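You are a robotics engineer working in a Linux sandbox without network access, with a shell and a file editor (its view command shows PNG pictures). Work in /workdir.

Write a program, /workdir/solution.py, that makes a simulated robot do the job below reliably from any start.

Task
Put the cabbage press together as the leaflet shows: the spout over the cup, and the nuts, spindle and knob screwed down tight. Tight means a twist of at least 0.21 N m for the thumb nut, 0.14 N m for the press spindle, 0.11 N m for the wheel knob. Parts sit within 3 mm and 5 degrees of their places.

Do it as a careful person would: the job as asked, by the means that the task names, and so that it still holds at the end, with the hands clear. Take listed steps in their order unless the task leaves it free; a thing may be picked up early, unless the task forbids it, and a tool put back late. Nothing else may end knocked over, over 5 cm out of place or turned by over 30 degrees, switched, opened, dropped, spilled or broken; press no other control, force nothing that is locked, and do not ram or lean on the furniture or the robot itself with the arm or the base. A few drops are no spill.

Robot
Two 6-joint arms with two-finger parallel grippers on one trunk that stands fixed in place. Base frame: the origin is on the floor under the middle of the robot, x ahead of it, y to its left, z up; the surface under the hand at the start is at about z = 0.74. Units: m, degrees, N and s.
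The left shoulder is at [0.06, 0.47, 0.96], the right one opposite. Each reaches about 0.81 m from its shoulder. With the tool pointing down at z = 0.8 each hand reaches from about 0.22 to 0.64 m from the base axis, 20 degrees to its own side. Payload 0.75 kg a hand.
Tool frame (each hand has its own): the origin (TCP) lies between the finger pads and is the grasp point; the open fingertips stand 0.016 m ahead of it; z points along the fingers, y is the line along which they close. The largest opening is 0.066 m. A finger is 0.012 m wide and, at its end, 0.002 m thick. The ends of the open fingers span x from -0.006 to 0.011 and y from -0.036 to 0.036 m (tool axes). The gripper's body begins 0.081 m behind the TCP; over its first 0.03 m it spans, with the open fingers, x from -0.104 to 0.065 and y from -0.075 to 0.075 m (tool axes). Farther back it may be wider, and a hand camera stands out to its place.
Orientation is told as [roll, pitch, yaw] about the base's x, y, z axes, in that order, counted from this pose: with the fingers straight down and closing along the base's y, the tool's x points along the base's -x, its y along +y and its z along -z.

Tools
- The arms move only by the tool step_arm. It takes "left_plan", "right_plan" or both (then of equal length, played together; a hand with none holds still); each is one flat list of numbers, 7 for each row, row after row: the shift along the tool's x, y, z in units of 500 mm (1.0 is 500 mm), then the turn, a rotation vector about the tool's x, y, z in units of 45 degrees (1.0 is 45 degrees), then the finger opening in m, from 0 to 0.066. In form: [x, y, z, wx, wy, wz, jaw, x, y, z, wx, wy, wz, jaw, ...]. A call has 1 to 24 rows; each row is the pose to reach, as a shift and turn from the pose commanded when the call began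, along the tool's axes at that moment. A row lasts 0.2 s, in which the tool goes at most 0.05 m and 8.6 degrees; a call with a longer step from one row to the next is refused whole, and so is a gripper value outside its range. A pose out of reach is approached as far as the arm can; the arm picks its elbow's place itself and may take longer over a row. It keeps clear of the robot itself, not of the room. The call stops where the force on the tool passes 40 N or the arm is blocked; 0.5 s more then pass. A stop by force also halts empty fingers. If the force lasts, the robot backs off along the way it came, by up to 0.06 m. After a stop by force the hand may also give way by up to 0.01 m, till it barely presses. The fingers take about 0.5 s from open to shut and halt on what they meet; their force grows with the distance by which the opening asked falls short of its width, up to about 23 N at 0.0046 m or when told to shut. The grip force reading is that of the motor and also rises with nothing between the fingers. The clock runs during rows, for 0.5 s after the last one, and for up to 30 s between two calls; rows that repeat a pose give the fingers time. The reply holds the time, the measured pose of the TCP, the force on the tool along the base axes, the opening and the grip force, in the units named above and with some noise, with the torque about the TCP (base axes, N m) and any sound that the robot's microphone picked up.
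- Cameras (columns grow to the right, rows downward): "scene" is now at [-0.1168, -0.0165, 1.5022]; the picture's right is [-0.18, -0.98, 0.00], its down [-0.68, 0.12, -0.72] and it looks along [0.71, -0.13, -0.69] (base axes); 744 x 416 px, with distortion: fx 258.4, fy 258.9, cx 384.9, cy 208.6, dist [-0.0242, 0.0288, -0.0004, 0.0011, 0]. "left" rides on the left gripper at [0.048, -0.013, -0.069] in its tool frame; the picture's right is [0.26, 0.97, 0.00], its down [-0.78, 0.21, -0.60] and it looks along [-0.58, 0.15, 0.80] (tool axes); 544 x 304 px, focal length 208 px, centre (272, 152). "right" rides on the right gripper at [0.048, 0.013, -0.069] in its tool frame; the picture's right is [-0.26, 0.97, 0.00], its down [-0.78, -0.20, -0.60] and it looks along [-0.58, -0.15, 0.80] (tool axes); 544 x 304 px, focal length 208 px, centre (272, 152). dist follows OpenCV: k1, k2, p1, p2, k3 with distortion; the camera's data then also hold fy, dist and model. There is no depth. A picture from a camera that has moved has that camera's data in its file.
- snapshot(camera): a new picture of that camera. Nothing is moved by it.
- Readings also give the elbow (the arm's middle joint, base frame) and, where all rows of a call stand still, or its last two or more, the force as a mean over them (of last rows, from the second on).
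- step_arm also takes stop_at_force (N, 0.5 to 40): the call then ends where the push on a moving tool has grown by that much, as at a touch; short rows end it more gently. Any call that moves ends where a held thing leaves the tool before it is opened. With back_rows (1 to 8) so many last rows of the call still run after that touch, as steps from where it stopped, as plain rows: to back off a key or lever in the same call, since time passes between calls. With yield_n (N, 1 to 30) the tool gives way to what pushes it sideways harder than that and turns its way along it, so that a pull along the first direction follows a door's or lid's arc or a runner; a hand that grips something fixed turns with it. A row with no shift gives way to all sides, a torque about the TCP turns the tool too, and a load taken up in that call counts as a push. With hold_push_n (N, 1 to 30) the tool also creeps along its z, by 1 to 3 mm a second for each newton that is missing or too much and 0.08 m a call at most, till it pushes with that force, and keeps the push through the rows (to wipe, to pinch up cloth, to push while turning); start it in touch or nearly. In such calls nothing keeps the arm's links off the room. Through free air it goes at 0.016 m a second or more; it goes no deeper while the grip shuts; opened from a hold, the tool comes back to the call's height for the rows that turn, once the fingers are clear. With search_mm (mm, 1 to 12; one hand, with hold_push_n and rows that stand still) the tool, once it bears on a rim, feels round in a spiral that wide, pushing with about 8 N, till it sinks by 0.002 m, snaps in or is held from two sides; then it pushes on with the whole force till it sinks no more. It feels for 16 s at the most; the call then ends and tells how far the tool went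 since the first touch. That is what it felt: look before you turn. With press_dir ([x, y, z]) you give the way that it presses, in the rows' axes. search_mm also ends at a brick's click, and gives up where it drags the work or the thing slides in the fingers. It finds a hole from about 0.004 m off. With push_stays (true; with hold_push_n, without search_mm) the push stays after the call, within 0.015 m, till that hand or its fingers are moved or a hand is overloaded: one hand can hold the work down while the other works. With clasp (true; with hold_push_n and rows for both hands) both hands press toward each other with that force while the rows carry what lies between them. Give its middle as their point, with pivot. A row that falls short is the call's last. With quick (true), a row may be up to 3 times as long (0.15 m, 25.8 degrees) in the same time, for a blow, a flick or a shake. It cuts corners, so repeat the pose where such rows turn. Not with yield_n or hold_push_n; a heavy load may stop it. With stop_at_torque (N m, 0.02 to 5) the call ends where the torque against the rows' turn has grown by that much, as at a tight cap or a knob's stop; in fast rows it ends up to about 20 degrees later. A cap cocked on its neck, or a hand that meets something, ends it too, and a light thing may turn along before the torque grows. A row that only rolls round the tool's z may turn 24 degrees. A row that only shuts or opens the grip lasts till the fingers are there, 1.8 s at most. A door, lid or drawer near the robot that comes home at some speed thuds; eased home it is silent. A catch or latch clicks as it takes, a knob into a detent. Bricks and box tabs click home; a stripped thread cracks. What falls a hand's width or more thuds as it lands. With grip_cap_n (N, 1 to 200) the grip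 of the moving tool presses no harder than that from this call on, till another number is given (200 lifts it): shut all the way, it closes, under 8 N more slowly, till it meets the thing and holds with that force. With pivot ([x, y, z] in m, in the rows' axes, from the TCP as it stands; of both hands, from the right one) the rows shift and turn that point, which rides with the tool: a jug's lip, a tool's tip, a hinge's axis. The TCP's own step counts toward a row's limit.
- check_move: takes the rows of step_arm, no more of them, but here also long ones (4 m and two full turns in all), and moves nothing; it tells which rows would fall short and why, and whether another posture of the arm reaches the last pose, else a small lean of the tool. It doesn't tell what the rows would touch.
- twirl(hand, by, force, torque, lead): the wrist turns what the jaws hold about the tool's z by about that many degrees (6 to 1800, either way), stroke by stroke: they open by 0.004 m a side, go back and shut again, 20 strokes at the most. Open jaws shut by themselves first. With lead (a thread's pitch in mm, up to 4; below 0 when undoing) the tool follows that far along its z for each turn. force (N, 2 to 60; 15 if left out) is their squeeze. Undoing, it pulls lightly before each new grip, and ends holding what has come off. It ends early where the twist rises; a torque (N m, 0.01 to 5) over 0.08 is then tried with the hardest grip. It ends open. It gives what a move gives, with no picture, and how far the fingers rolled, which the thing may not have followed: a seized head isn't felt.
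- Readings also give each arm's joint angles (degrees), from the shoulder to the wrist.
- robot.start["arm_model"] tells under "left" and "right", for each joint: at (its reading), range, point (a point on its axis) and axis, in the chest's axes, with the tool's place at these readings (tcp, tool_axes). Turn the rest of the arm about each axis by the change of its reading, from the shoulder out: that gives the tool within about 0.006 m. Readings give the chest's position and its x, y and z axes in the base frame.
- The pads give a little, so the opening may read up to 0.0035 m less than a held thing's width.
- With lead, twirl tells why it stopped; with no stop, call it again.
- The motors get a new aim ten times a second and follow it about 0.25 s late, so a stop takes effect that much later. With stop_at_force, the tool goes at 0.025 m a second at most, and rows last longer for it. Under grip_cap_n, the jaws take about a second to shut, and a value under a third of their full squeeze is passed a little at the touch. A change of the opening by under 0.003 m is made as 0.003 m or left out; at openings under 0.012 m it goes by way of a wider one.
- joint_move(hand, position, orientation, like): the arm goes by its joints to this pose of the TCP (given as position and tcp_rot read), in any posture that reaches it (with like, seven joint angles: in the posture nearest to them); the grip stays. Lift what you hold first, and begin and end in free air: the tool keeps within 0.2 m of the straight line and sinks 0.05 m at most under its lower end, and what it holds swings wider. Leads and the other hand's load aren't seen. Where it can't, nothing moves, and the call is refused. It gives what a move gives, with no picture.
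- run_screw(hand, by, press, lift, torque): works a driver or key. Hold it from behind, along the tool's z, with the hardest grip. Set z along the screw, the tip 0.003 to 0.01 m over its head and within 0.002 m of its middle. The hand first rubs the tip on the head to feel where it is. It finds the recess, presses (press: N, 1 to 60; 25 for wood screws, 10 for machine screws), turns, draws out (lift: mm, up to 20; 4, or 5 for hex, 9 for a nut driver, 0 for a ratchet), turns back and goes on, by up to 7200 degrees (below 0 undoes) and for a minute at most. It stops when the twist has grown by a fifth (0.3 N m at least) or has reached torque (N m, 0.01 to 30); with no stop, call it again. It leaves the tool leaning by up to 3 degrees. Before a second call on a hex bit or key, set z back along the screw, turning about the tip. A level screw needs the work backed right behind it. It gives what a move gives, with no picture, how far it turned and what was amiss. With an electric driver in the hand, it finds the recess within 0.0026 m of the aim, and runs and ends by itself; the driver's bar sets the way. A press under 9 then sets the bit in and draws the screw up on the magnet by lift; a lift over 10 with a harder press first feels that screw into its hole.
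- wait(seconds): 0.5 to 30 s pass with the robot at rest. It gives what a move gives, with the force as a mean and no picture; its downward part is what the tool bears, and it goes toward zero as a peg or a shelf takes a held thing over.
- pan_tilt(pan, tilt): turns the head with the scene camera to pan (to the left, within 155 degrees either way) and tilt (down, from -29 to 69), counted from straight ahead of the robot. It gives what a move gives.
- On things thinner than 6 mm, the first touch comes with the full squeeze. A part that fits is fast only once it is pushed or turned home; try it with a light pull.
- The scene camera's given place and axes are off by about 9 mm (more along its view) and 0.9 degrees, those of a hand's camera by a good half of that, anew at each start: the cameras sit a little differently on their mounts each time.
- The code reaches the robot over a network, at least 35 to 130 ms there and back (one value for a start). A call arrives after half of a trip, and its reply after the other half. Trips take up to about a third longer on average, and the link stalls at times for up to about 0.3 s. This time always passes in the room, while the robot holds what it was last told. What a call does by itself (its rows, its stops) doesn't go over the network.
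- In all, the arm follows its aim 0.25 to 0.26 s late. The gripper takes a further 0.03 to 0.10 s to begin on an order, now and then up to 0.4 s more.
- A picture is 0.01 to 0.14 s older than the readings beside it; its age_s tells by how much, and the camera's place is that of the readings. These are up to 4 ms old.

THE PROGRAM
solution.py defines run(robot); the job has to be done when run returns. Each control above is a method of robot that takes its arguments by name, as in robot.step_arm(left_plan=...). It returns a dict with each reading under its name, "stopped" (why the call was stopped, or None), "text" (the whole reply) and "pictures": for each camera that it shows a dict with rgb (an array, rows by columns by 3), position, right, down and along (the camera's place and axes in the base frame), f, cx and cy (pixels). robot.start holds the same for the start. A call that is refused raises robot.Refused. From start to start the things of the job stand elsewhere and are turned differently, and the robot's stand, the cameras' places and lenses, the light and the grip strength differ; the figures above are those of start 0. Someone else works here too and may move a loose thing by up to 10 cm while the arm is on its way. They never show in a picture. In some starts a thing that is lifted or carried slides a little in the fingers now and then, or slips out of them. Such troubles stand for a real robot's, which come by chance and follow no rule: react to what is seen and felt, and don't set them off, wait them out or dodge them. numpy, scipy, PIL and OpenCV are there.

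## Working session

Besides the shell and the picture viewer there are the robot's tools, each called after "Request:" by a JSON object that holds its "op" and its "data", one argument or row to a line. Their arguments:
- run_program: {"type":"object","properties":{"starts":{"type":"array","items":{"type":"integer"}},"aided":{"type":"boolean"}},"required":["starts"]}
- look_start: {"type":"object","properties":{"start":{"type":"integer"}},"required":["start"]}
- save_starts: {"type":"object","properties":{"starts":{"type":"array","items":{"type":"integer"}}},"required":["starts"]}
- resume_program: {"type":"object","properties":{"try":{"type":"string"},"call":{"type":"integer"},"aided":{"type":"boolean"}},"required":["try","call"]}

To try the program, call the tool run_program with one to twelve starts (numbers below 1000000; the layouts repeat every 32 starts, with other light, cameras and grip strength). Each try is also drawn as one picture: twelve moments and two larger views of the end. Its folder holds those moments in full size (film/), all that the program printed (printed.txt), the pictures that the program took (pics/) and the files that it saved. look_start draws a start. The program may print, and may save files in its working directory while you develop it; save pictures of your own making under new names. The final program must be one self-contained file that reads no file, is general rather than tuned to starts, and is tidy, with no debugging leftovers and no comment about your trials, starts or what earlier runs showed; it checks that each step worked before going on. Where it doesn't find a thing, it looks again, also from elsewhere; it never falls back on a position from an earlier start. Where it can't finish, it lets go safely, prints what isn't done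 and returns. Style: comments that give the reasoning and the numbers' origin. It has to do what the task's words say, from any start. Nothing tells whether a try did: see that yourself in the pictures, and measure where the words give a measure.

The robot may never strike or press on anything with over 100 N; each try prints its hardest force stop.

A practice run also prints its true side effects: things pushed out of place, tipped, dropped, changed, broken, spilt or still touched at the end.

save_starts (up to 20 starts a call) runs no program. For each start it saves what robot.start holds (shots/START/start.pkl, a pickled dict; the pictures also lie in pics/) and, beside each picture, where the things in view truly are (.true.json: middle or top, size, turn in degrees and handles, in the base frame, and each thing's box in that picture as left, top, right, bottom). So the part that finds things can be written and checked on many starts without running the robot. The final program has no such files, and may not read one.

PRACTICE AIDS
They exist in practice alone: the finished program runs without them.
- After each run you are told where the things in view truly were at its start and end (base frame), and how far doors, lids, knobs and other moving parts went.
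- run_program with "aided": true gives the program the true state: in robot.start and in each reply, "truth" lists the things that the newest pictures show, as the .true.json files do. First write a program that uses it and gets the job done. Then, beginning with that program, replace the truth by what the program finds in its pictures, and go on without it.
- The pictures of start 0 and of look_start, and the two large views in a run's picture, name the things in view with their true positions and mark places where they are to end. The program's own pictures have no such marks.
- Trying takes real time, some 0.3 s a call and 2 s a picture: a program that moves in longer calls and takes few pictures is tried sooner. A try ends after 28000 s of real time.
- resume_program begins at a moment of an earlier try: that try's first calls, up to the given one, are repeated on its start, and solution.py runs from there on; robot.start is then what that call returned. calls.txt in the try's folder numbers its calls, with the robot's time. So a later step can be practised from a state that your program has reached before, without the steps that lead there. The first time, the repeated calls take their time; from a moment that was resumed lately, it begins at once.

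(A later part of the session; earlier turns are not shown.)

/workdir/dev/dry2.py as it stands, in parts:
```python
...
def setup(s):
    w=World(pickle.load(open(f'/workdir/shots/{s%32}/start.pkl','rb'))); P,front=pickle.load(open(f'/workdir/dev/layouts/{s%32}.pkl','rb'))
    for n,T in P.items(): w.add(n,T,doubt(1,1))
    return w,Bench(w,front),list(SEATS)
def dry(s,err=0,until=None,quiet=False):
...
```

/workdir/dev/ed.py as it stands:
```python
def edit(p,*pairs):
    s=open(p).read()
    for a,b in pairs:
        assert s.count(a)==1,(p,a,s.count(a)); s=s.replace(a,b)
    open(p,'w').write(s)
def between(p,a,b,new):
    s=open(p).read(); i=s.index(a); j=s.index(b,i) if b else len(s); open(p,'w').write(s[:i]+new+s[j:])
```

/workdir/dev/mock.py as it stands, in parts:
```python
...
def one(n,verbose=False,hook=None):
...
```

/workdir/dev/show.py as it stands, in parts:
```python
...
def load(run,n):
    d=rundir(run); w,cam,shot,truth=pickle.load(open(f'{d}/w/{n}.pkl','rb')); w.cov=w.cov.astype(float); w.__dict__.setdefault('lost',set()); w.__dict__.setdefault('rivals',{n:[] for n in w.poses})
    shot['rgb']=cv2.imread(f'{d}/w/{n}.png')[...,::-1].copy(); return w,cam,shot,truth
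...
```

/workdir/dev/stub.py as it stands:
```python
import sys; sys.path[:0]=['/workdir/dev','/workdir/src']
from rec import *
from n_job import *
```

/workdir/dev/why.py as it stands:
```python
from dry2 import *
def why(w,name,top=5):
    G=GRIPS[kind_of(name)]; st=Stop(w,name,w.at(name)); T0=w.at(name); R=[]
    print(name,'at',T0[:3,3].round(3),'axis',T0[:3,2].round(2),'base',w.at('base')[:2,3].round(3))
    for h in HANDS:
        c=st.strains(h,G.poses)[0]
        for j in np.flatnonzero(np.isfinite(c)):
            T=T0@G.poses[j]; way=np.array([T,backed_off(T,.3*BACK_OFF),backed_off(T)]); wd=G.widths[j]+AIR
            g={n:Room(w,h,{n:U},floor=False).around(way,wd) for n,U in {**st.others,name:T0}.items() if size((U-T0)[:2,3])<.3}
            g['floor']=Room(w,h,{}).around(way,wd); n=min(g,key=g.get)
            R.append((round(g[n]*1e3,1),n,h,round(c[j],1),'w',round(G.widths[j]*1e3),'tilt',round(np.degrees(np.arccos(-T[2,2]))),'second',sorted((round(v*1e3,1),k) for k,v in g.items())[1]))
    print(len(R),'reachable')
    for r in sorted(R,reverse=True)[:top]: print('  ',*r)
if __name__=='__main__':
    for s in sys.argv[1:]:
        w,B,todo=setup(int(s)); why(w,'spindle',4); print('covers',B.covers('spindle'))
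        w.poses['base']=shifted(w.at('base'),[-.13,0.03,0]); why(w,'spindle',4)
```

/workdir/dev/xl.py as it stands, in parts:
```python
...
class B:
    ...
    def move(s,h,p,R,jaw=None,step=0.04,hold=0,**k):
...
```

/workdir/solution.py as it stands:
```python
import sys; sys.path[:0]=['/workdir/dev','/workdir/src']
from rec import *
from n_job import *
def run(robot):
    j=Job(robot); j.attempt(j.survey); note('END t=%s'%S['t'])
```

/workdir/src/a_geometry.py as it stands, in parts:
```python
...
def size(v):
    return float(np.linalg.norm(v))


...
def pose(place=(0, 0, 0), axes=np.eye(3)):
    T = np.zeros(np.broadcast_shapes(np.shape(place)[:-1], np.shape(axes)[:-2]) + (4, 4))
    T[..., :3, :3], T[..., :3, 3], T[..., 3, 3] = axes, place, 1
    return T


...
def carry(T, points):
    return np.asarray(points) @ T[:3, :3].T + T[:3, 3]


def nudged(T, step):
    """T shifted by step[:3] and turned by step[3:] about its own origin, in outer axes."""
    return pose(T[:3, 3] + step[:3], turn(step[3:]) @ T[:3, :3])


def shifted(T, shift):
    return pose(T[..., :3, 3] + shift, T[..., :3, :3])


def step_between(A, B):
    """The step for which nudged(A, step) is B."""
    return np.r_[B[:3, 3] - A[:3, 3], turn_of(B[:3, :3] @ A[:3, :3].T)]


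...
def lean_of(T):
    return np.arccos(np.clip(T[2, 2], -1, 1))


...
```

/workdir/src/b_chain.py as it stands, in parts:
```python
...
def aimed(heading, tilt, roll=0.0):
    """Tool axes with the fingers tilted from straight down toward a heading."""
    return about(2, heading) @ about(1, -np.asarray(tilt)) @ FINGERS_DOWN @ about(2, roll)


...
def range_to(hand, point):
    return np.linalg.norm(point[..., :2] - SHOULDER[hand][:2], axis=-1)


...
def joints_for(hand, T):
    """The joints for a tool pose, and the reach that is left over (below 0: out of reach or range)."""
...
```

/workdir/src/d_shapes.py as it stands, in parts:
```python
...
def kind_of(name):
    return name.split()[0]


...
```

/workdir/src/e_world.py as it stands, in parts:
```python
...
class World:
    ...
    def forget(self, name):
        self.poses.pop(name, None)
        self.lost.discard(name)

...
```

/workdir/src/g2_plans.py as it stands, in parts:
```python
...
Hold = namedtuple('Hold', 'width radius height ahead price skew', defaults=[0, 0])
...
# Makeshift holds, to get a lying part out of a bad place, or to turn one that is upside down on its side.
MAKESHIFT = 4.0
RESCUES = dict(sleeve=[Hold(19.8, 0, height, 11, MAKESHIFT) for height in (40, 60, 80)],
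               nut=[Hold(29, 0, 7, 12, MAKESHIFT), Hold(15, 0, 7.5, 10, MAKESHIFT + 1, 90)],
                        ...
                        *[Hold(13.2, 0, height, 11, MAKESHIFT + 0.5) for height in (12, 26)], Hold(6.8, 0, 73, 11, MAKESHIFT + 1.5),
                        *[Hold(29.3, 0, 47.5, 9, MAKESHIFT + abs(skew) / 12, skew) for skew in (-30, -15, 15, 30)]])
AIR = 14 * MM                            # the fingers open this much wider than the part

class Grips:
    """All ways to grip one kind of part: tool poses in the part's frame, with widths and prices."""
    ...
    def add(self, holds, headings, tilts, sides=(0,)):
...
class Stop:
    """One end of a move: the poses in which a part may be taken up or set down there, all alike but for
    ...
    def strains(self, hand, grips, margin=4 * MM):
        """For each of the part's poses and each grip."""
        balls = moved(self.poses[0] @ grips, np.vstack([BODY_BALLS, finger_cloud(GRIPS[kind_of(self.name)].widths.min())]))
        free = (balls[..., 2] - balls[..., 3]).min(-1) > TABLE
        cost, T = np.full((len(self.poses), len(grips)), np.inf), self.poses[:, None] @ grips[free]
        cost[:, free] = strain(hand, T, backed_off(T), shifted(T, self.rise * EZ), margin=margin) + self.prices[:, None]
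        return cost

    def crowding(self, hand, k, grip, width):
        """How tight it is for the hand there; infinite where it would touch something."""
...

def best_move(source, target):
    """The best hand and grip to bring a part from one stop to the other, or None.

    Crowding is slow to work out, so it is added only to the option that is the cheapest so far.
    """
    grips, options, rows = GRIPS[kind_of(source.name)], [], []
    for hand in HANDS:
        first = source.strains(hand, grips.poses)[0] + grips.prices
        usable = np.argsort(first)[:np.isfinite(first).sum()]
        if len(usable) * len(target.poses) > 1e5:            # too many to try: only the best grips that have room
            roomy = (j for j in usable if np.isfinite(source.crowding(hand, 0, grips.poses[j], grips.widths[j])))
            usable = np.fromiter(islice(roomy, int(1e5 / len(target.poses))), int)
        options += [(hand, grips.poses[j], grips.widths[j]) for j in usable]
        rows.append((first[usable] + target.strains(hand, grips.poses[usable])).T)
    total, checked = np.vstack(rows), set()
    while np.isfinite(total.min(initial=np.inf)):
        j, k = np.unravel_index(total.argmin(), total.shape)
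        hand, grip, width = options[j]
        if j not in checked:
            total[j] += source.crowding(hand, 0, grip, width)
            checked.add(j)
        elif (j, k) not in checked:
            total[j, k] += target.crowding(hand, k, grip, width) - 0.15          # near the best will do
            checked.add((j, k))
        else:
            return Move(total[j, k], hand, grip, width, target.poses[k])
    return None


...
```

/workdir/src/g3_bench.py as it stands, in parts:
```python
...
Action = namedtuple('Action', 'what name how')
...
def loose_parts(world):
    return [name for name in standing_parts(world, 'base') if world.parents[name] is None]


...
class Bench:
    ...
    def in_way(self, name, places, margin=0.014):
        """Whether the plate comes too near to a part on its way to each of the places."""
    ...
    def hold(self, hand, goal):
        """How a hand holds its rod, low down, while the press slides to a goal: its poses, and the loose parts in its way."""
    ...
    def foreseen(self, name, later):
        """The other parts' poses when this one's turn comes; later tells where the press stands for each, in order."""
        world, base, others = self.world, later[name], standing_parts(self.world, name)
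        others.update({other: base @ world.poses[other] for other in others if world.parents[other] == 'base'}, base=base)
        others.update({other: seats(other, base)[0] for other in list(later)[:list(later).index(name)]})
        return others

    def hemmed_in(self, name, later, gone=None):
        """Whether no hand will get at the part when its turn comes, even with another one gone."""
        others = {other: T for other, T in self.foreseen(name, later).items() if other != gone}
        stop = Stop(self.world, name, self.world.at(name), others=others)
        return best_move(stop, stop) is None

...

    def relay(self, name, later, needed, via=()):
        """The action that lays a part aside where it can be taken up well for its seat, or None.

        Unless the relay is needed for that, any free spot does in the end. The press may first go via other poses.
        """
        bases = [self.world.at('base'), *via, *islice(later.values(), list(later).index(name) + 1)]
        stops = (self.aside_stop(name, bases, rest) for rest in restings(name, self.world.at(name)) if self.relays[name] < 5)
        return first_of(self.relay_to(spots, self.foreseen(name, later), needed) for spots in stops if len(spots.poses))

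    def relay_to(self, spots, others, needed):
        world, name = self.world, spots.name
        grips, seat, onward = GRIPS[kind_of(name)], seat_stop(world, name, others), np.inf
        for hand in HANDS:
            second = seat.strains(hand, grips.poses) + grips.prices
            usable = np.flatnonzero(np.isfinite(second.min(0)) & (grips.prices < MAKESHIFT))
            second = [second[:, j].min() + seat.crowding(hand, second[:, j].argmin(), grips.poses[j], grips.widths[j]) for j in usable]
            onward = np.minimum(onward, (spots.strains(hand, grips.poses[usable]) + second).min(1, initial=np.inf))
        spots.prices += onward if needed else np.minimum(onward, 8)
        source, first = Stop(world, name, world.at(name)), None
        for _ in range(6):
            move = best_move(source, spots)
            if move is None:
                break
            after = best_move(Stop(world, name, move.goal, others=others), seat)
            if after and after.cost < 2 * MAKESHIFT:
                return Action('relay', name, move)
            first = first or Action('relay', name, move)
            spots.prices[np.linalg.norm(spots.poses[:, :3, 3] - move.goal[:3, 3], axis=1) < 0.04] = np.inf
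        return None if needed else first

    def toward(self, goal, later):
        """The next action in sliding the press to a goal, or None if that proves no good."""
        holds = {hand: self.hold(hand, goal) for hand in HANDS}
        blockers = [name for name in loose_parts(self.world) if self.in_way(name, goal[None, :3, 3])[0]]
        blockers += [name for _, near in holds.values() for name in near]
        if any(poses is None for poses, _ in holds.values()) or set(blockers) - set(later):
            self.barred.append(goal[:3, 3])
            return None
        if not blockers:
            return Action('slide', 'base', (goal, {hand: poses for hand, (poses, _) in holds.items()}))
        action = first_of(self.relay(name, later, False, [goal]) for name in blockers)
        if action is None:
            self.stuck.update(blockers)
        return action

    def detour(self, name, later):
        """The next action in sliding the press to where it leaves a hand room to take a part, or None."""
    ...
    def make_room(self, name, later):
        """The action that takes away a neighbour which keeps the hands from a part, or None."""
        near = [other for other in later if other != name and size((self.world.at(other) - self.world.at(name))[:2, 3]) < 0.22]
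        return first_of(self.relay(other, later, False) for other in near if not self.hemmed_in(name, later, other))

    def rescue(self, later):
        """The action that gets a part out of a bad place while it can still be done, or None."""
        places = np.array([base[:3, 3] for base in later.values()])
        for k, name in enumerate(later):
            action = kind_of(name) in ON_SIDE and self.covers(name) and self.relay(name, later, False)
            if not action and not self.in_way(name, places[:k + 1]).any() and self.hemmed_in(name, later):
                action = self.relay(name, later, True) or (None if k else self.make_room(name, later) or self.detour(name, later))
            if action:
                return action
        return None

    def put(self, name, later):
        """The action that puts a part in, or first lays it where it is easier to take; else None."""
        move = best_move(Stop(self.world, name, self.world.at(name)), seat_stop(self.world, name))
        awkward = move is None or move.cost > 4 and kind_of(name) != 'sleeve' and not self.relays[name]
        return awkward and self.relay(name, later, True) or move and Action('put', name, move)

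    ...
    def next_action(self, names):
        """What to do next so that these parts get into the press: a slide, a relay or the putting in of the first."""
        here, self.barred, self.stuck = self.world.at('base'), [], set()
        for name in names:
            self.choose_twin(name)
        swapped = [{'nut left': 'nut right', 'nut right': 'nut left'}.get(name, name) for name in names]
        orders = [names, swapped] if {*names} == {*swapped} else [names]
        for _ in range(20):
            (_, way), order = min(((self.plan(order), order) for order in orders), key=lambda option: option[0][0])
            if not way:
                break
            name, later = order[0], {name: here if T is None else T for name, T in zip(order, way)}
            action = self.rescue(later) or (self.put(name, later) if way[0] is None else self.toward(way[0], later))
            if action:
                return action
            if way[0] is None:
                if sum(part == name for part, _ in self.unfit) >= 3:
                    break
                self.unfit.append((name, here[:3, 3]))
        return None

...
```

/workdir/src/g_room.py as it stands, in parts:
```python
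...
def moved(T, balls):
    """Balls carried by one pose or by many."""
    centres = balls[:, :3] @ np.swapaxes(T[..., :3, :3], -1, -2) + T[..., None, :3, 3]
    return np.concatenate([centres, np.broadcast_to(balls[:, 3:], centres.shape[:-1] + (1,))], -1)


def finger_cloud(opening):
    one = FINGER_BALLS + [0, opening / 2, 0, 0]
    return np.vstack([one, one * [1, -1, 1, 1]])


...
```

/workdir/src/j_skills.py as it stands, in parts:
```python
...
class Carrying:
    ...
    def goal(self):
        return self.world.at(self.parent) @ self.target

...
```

```bash
cd /workdir/dev; export OMP_NUM_THREADS=1 OPENBLAS_NUM_THREADS=1; python3 - <<'E'
from ed import *
edit('/workdir/src/g3_bench.py',
("""        holds = {hand: self.hold(hand, goal) for hand in HANDS}
        blockers = [name for name in loose_parts(self.world) if self.in_way(name, goal[None, :3, 3])[0]]
        blockers += [name for _, near in holds.values() for name in near]
        if any(poses is None for poses, _ in holds.values()) or set(blockers) - set(later):
            self.barred.append(goal[:3, 3])
            return None
        if not blockers:
            return Action('slide', 'base', (goal, {hand: poses for hand, (poses, _) in holds.items()}))
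""","""        here = self.world.at('base')
        way = step_between(here, goal)
        for share in (1, 0.6, 0.35) if size(way[:3]) > 0.1 else (1,):        # one grip may not serve for a long way
            stage = nudged(here, share * way)
            holds = {hand: self.hold(hand, stage) for hand in HANDS}
            held = all(poses is not None for poses, _ in holds.values())
            if held:
                break
        blockers = [name for name in loose_parts(self.world) if self.in_way(name, goal[None, :3, 3])[0]]
        blockers += [name for _, near in holds.values() for name in near]
        if not held or set(blockers) - set(later):
            self.barred.append(goal[:3, 3])
            return None
        if not blockers:
            return Action('slide', 'base', (stage, {hand: poses for hand, (poses, _) in holds.items()}))
"""))
E
cat > /tmp/b.py <<'E'
import sys; sys.path[:0]=['/workdir/dev']
from why import *
w,B,todo=setup(27); T0=w.at('spindle'); print(T0[:3,3],T0[:3,2])
R=[]
for height,wd in ((6,13.2),(10,13.2),(14,13.2),(20,13.2)):
  for ahead in (9,11,13):
    for head in range(20,100,5):
      for tilt in range(30,60,2):
        for roll in (0,180):
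          axes=aimed(head*DEG,tilt*DEG,roll*DEG); T=pose(carry(T0,height*MM*EZ)-ahead*MM*axes[:,2],axes)
          q,sp=joints_for('right',T)
          if sp>-0.002:
            balls=moved(T,np.vstack([BODY_BALLS,finger_cloud(0.02)])); g=(balls[:,2]-balls[:,3]).min()-TABLE
            if g>0: R.append((round(float(sp)*1e3,1),height,ahead,head,tilt,roll,round(g*1e3,1)))
for hd in range(20,100,10): print([r for r in sorted(R,reverse=True) if r[3]==hd][:2])
E
timeout 400 python3 dry2.py 29 & python3 /tmp/b.py; wait
```

```text
[ 0.651 -0.075  0.746] [-0.09   0.989  0.118]
[(36.1, 20, 13, 20, 50, 0, np.float64(0.0)), (31.1, 6, 13, 20, 44, 180, np.float64(1.5))]
[(34.3, 10, 13, 30, 44, 180, np.float64(1.9)), (34.0, 20, 13, 30, 46, 0, np.float64(0.3))]
[(35.8, 6, 13, 40, 44, 180, np.float64(1.5)), (34.3, 6, 11, 40, 44, 180, np.float64(0.0))]
[(36.4, 20, 13, 50, 50, 0, np.float64(0.0)), (29.8, 6, 13, 50, 44, 180, np.float64(1.5))]
[]
[]
[]
[]
29 (0.592,0.11):.... ~nut:l9.3 ~knb:l8.2 ~nut:l1.0 >>(0.47,0.09). >>(0.46,0.07) >>(0.46,0.01) slt:r3.2... >>(0.46,0.07) spe:r1.4. >>(0.46,0.09). >>(0.58,0.11) [21 acts 101s]
```

```bash
cd /workdir/dev; export OMP_NUM_THREADS=1 OPENBLAS_NUM_THREADS=1; cat > /tmp/b.py <<'E'
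import sys; sys.path[:0]=['/workdir/dev']
from why import *
w,B,todo=setup(27); T0=w.at('spindle')
for head in (35,50,60,70,80,95):
  for tilt,roll in ((44,180),(44,0),(50,0)):
    axes=aimed(head*DEG,tilt*DEG,roll*DEG); T=pose(carry(T0,10*MM*EZ)-11*MM*axes[:,2],axes); q,sp=joints_for('right',T)
    balls=moved(T,np.vstack([BODY_BALLS,finger_cloud(0.02)])); print(head,tilt,roll,(q/DEG).round(),round(float(sp),3),round((balls[:,2]-balls[:,3]).min()-TABLE,4))
E
python3 /tmp/b.py; python3 -c "
import pickle
d=pickle.load(open('/workdir/shots/27/start.pkl','rb')); m=d['arm_model']['right']
for j in (m['joints'] if isinstance(m,dict) and 'joints' in m else m.items() if isinstance(m,dict) else m): print(j)
" | cut -c1-200
```

```text
35 44 180 [ 34.  66.  49.   1.  21. 178.] -0.215 0.0005
35 44 0 [34. 66. 49.  1. 21. -2.] 0.033 -0.0021
35 50 0 [34. 64. 56.  3.  9. -4.] -0.134 -0.0024
50 44 180 [ 31.  68.  45.  30.  28. 139.] -0.016 0.0005
50 44 0 [ 31.  68.  45.  30.  28. -41.] -0.016 -0.0021
50 50 0 [ 30.  66.  52.  50.  20. -61.] 0.039 -0.0024
60 44 180 [ 28.  72.  37.  37.  37. 125.] -0.082 0.0005
60 44 0 [ 28.  72.  37.  37.  37. -55.] -0.082 -0.0021
60 50 0 [ 28.  70.  45.  53.  31. -71.] -0.045 -0.0024
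70 44 180 [ 26.  83.  15.  37.  54. 122.] -0.276 0.0005
70 44 0 [ 26.  83.  15.  37.  54. -58.] -0.276 -0.0021
70 50 0 [ 25.  76.  31.  50.  45. -73.] -0.163 -0.0024
80 44 180 [ 25.  84.  11.  40.  62. 113.] -0.303 0.0005
80 44 0 [ 25.  84.  11.  40.  62. -67.] -0.303 -0.0021
80 50 0 [ 24.  86.  11.  47.  60. -73.] -0.33 -0.0024
95 44 180 [ 23.  84.  11.  43.  74. 100.] -0.298 0.0005
95 44 0 [ 23.  84.  11.  43.  74. -80.] -0.298 -0.0021
95 50 0 [ 22.  86.  11.  50.  73. -84.] -0.323 -0.0024
('at', [38.72, -0.12, 0.0, 90.95, 0.07, 90.31, 38.62])
('range', [[-175.0, 175.0], [-104.0, 70.0], [0.0, 0.0], [2.0, 178.0], [-175.0, 175.0], [-105.0, 126.0], [-175.0, 175.0]])
('point', [[0.06, -0.47, -0.048], [0.06, -0.47, 0.0], [0.06, -0.47, 0.0], [0.106, -0.4331, 0.3001], [0.262, -0.308, 0.2972], [0.34, -0.2455, 0.2958], [0.3383, -0.2467, 0.1911]])
('axis', [[0.0, 0.0, 1.0], [-0.6255, 0.7802, 0.0], [0.0, 0.0, 0.0], [-0.6255, 0.7802, 0.0], [0.7801, 0.6254, -0.0145], [-0.6255, 0.7802, 0.0013], [-0.0163, -0.0114, -0.9998]])
('slides', [False, False, False, False, False, False, False])
('tcp', [0.3368, -0.2478, 0.0961])
('tool_axes', [[-0.9999, -0.0009, 0.0155], [-0.0011, 0.9999, -0.0114], [-0.0155, -0.0114, -0.9998]])
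```

```bash
cd /workdir/dev; export OMP_NUM_THREADS=1 OPENBLAS_NUM_THREADS=1; python3 - <<'E'
from ed import *
edit('/workdir/src/g2_plans.py',
("""                        *[Hold(29.3, 0, 47.5, 9, MAKESHIFT + abs(skew) / 12, skew) for skew in (-30, -15, 15, 30)]])
""","""                        *[Hold(29.3, 0, 47.5, 9, MAKESHIFT + abs(skew) / 12, skew) for skew in (-30, -15, 15, 30)],
                        # Where its collar is out of reach, fingers that shut askew on the shank hold it or turn it their way.
                        *[Hold(width, 0, 14, 12, MAKESHIFT + 3, side * skew) for width, skew in ((21, 30), (28, 45), (35, 55)) for side in (1, -1)]])
"""))
E
cat > /tmp/b.py <<'E'
import sys; sys.path[:0]=['/workdir/dev']
from why import *
w,B,todo=setup(27); why(w,'spindle',5)
w.poses['base']=shifted(w.at('base'),[-.13,0.03,0]); why(w,'spindle',5)
E
python3 /tmp/b.py & timeout 500 python3 dry2.py 27; wait
```

```text
spindle at [ 0.651 -0.075  0.746] axis [-0.09  0.99  0.12] base [0.549 0.015]
1 reachable
   -18.0 base right 1.3 w 35 tilt 44 second (-12.6, 'beam')
spindle at [ 0.651 -0.075  0.746] axis [-0.09  0.99  0.12] base [0.419 0.045]
1 reachable
   -12.6 beam right 1.3 w 35 tilt 44 second (-1.3, 'spindle')
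27 (0.549,0.01):. ~nut:l1.4 ~nut:r1.1 >>(0.41,0.01)... >>(0.41,-0.05)..... >>(0.41,-0.08) >>(0.41,0.05) >>(0.44,-0.08) **NONE ['spindle']** [16 acts 192s]
```

```bash
cd /workdir/dev; export OMP_NUM_THREADS=1 OPENBLAS_NUM_THREADS=1; cat > /tmp/b.py <<'E'
import sys; sys.path[:0]=['/workdir/dev']
from why import *
import g2_plans
w,B,todo=setup(27); w.poses['base']=shifted(w.at('base'),[-.13,0.03,0]); w.forget('beam'); w.forget('sleeve left'); w.forget('sleeve right')
for s,wd in ((35,23),(40,25),(45,27),(50,30),(55,33)):
  for height in (9,12,15):
    for ahead in (12,14):
      G=Grips('spindle'); G.poses,G.widths,G.prices=G.poses[:0],G.widths[:0],G.prices[:0]
      G.add([Hold(wd,0,height,ahead,0,k*s) for k in (1,-1)],np.array([-12,0,12,168,180,192]),np.r_[-150:-29:5,30:151:5])
      st=Stop(w,'spindle',w.at('spindle')); c=st.strains('right',G.poses)[0]; ok=np.flatnonzero(np.isfinite(c))
      print(s,height,ahead,len(ok),[round(float(st.crowding('right',0,G.poses[j],G.widths[j])),1) for j in ok])
E
python3 /tmp/b.py
```

```text
35 9 12 0 []
35 9 14 0 []
35 12 12 0 []
35 12 14 0 []
35 15 12 0 []
35 15 14 0 []
40 9 12 0 []
40 9 14 1 [0.0]
40 12 12 0 []
40 12 14 0 []
40 15 12 0 []
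40 15 14 0 []
45 9 12 1 [inf]
45 9 14 1 [0.0]
45 12 12 1 [0.0]
45 12 14 2 [0.0, inf]
45 15 12 0 []
45 15 14 2 [0.0, inf]
50 9 12 1 [0.0]
50 9 14 2 [0.0, 0.0]
50 12 12 1 [0.0]
50 12 14 3 [0.0, 0.0, inf]
50 15 12 1 [inf]
50 15 14 2 [0.0, inf]
55 9 12 1 [inf]
55 9 14 1 [0.0]
55 12 12 1 [inf]
55 12 14 2 [0.0, inf]
55 15 12 0 []
55 15 14 3 [inf, 0.0, inf]
```

```bash
cd /workdir/dev; export OMP_NUM_THREADS=1 OPENBLAS_NUM_THREADS=1; python3 - <<'E'
from ed import *
edit('/workdir/src/g2_plans.py',
("""*[Hold(width, 0, 14, 12, MAKESHIFT + 3, side * skew) for width, skew in ((21, 30), (28, 45), (35, 55)) for side in (1, -1)]])""",
"""*[Hold(15 + abs(skew) * 0.28, 0, 11, 13.5, MAKESHIFT + 3, skew) for skew in (-52, -44, -30, 30, 44, 52)]])"""))
E
timeout 560 python3 dry2.py 27 & timeout 560 python3 mock.py 29 26 | cut -c1-400; wait
```

```text
27 (0.549,0.01):. ~nut:l1.4 ~nut:r1.1 >>(0.41,0.01)... >>(0.41,-0.05)..... ~spe:r11.4 spe:l1.7.. >>(0.54,0.01) [18 acts 83s]
All parts are in and screwed down.
29 cup:l1.8 pan:l0.5 bat:l0.8 plr:l1.0 ~nut:l9.3 ~knb:l8.2 ~nut:l1.0 >>(0.47,0.09) slt:r1.6 ~slt:r4.3 slt:l0.5 ~bem:r2.8 >>(0.46,0.01) bem:r1.2 nut:l0.1 nut:l1.5 >>(0.46,0.07) spe:r1.4 whl:r2.3 >>(0.46,0.09) knb:l0.1 >>(0.58,0.11) | done t=1016 gap=-9@t=212 cpu=108
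All parts are in and screwed down.
26 cup:l0.2 pan:l0.2 bat:l0.0 plr:l0.4 ~nut:l1.0 >>(0.35,0.04) slt:r0.3 slt:r1.5 ~spe:r2.5 bem:r0.2 nut:l0.0 nut:r0.1 spe:r7.6 whl:r0.3 knb:l-0.0 >>(0.49,0.06) | done t=838 gap=-4@t=140 cpu=62
```

```bash
cd /workdir/dev; export OMP_NUM_THREADS=1 OPENBLAS_NUM_THREADS=1; python3 - <<'E'
from ed import *
edit('/workdir/src/g3_bench.py',
("""        source, first = Stop(world, name, world.at(name)), None
""","""        source, options = Stop(world, name, world.at(name)), []
"""),
("""            if after and after.cost < 2 * MAKESHIFT:
                return Action('relay', name, move)
            first = first or Action('relay', name, move)
""","""            options.append((min(after.cost if after else np.inf, 2 * MAKESHIFT), move))
            if options[-1][0] < MAKESHIFT:
                break
"""),
("""        return None if needed else first
""","""        cost, move = min(options, key=lambda option: option[0], default=(np.inf, None))
        return Action('relay', name, move) if move and (cost < 2 * MAKESHIFT or not needed) else None
"""),
("""        awkward = move is None or move.cost > 4 and kind_of(name) != 'sleeve' and not self.relays[name]
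""","""        awkward = move is None or move.cost > MAKESHIFT and not self.relays[name]
        if kind_of(name) == 'sleeve' and lean_of(self.world.at(name)) < 20 * DEG:        # off its peg it topples easily
            awkward = move is None and self.refusals(name) >= 2
"""),
("""                if sum(part == name for part, _ in self.unfit) >= 3:""","""                if self.refusals(name) >= 3:"""),
("""    def put(self, name, later):""","""    def refusals(self, name):
        return sum(part == name for part, _ in self.unfit)

    def put(self, name, later):"""))
E
cat > build.py <<'E'
"""build.py [-d]: src -> solution.py (self-contained; -d keeps the dev logging)"""
import sys,glob,re
dev='-d' in sys.argv; out=[]
for f in sorted(glob.glob('/workdir/src/[a-n]*.py'),key=lambda f:(f.split('/')[-1][0],f.split('/')[-1].split('_')[0])):
    L=[l for l in open(f).read().split('\n') if not re.match(r'from [a-n]\d?_\w+ import \*',l) and (dev or not l.endswith('#dev'))]
    out.append('\n'.join(L).strip('\n'))
head=open('/workdir/src/head.txt').read()
if dev: head+="import sys; sys.path[:0]=['/workdir/dev']\n"
txt=head+'\n\n\n'.join(out)+'\n'
open(next((a for a in sys.argv[1:] if a[0]!='-'),'/workdir/solution.py'),'w').write(txt); print(len(txt.split('\n')),'lines')
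E
cat > ../src/head.txt <<'E'
"""Put the cabbage press together.

The parts are found by fitting their known shapes to the cameras' pictures; one Kalman filter keeps
their poses together with the errors of the arms and of the cameras' mounts. They go in in the leaflet's
order, each under the eyes of the hands' cameras, and each is checked on its seat before the next one.
After any trouble the hands are freed, what has moved is looked for again, and the step is planned anew.
"""
E
python3 build.py /tmp/sol.py; python3 -c "import sys; sys.path.insert(0,'/tmp'); import sol; print('ok')"; python3 -m pyflakes /tmp/sol.py 2>&1 | head; timeout 560 python3 mock.py 29 | cut -c1-400 & timeout 560 python3 mock.py 26 0 | cut -c1-400; wait
```

```text
2757 lines
ok
python3.13: No module named pyflakes
All parts are in and screwed down.
29 cup:l1.8 pan:l0.5 bat:l0.8 plr:l1.0 ~nut:l9.3 ~knb:l8.2 ~nut:l1.0 >>(0.47,0.09) slt:r1.6 ~nut:l0.9 >>(0.47,0.12) ~bem:r2.8 >>(0.46,0.01) slt:r3.1 bem:r1.1 nut:l0.1 nut:l1.5 >>(0.46,0.07) spe:r1.4 whl:r2.3 >>(0.46,0.09) knb:l0.1 >>(0.58,0.11) | done t=1055 gap=-9@t=212 cpu=130
All parts are in and screwed down.
26 cup:l0.2 pan:l0.2 bat:l0.0 plr:l0.4 ~nut:l1.0 >>(0.35,0.04) slt:r0.3 slt:r1.5 ~spe:r2.5 bem:r0.3 nut:l0.0 nut:r0.1 spe:r2.7 whl:r0.3 knb:l-0.0 >>(0.49,0.06) | done t=820 gap=-4@t=140 cpu=56
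Trouble: the grip on the spindle is 13 mm wide.
Trouble: the grip on the spindle is 14 mm wide.
Trouble: the grip on the spindle is 14 mm wide.
Trouble: the grip on the spindle is 14 mm wide.
Trouble: the grip on the spindle is 14 mm wide.
Trouble: the grip on the spindle is 14 mm wide.
Trouble: the grip on the spindle is 14 mm wide.
Not done: the spindle is not in; the wheel is not in; the knob is not in; the press is not back in its place.
0 cup:l0.8 ~nut:r2.0 >>(0.41,-0.02) pan:l0.3 bat:l0.0 plr:r0.1 slt:r0.5 slt:r1.4 bem:r0.1 >>(0.41,-0.05) nut:l0.2 nut:r0.0 ~spe:r10.9 ~spe:r10.7 ~spe:r10.7 ~spe:r10.7 ~spe:r10.7 ~spe:r10.7 ~spe:r10.7 | INCOMPLETE t=679 gap=-6@t=83 cpu=78
```

```bash
cd /workdir/dev; export OMP_NUM_THREADS=1 OPENBLAS_NUM_THREADS=1; python3 - <<'E'
from ed import *
edit('/workdir/src/g2_plans.py',
("MAKESHIFT = 4.0\n","MAKESHIFT, LAST_RESORT = 4.0, 10.0\n"),
("11, 13.5, MAKESHIFT + 3, skew)","11, 13.5, LAST_RESORT, skew)"),
("def best_move(source, target):","def best_move(source, target, desperate=False):"),
("""        first = source.strains(hand, grips.poses)[0] + grips.prices
""","""        first = source.strains(hand, grips.poses)[0] + np.where(desperate | (grips.prices < LAST_RESORT), grips.prices, np.inf)
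"""))
edit('/workdir/src/g3_bench.py',
("def relay(self, name, later, needed, via=()):","def relay(self, name, later, needed, via=(), desperate=False):"),
("self.foreseen(name, later), needed) for spots","self.foreseen(name, later), needed, desperate) for spots"),
("def relay_to(self, spots, others, needed):","def relay_to(self, spots, others, needed, desperate):"),
("move = best_move(source, spots)","move = best_move(source, spots, desperate)"),
("""                action = self.relay(name, later, True) or (None if k else self.make_room(name, later) or self.detour(name, later))
""","""                action = self.relay(name, later, True)
                if not action and k == 0:
                    action = self.make_room(name, later) or self.detour(name, later) or self.relay(name, later, False, desperate=True)
"""))
E
timeout 570 python3 dry2.py 27 & timeout 570 python3 mock.py 0 | cut -c1-400; wait
```

```text
All parts are in and screwed down.
0 cup:l0.8 ~nut:r2.0 >>(0.41,-0.02) pan:l0.3 bat:l0.0 plr:r0.1 slt:r0.5 slt:r1.4 bem:r0.1 >>(0.41,-0.05) nut:l0.2 nut:r0.0 >>(0.41,-0.08) >>(0.41,-0.05) >>(0.41,0.05) ~spe:r11.5 spe:r3.2 whl:r1.0 knb:l0.3 >>(0.53,0.01) | done t=981 gap=-6@t=83 cpu=76
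27 (0.549,0.01):. ~nut:l1.4 ~nut:r1.1 >>(0.41,0.01)... >>(0.41,-0.05)..... ~spe:r14.4 spe:l1.7.. >>(0.54,0.01) [18 acts 145s]
```

```bash
cd /workdir/dev; export OMP_NUM_THREADS=1 OPENBLAS_NUM_THREADS=1; cat > /tmp/a.py <<'E'
import sys; sys.path[:0]=['/workdir/dev']
from why import *
w,B,todo=dry(0,until='spindle'); why(w,'spindle',8); print([range_to(h,w.at('spindle')[:3,3]) for h in HANDS])
later={n:w.at('base') for n in todo}
print('hemmed',B.hemmed_in('spindle',later)); st=Stop(w,'spindle',w.at('spindle')); m=best_move(st,st); print(m and m[:2],m and m.width)
a=B.relay('spindle',later,True); print(a and (a[:2],a.how.cost,a.how.goal[:3,3]))
a=B.relay('spindle',later,False); print(a and (a[:2],a.how.cost,a.how.goal[:3,3]))
a=B.next_action(todo); print(a[:2],B.unfit)
E
python3 /tmp/a.py & python3 top.py 0 4; wait
```

```text
0 (0.545,0.01):. ~nut:r2.0 >>(0.41,-0.02)...... >>(0.41,-0.05).. [12 acts 40s]
spindle at [ 0.595 -0.051  0.758] axis [ 0.99 -0.11 -0.09] base [ 0.407 -0.05 ]
63 reachable
   7.4 spindle right 0.6 w 23 tilt 34 second (10.2, 'floor')
   7.3 spindle right 0.6 w 23 tilt 29 second (10.8, 'floor')
   7.2 floor right 0.5 w 23 tilt 32 second (7.2, 'spindle')
   7.0 floor right 0.7 w 23 tilt 35 second (7.6, 'spindle')
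   6.6 floor right 0.7 w 23 tilt 37 second (7.3, 'spindle')
   6.2 spindle right 0.9 w 23 tilt 37 second (8.6, 'beam')
   6.2 spindle right 0.7 w 23 tilt 29 second (7.3, 'pan')
   6.1 floor right 1.1 w 23 tilt 42 second (7.4, 'spindle')
[np.float64(0.7465742072349029), np.float64(0.6791039095627273)]
hemmed False
(np.float64(8.657240913616837), 'right') 0.0293
(('relay', 'spindle'), np.float64(12.179011936452202), array([ 0.468, -0.282,  0.749]))
(('relay', 'spindle'), np.float64(12.179011936452202), array([ 0.468, -0.282,  0.749]))
('relay', 'spindle') []
```

View /workdir/v/a.png

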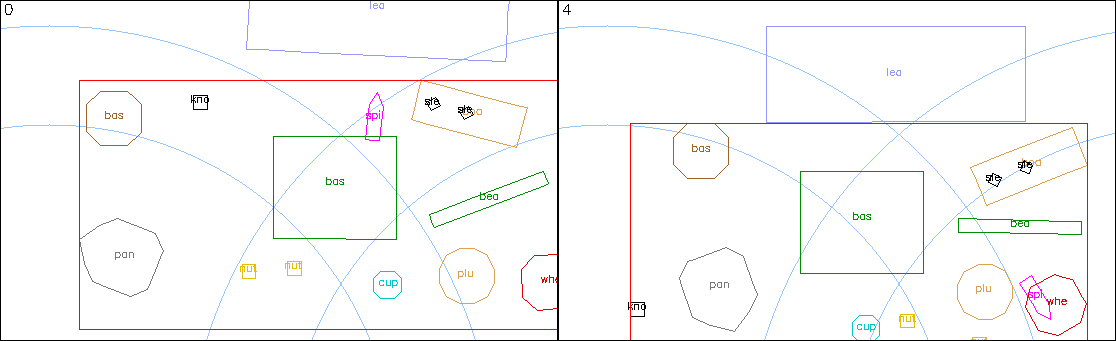

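```bash
cd /workdir; cp dev/stub.py solution.py; cp -r src bak/c13a_src
```

```text
(no output)
```

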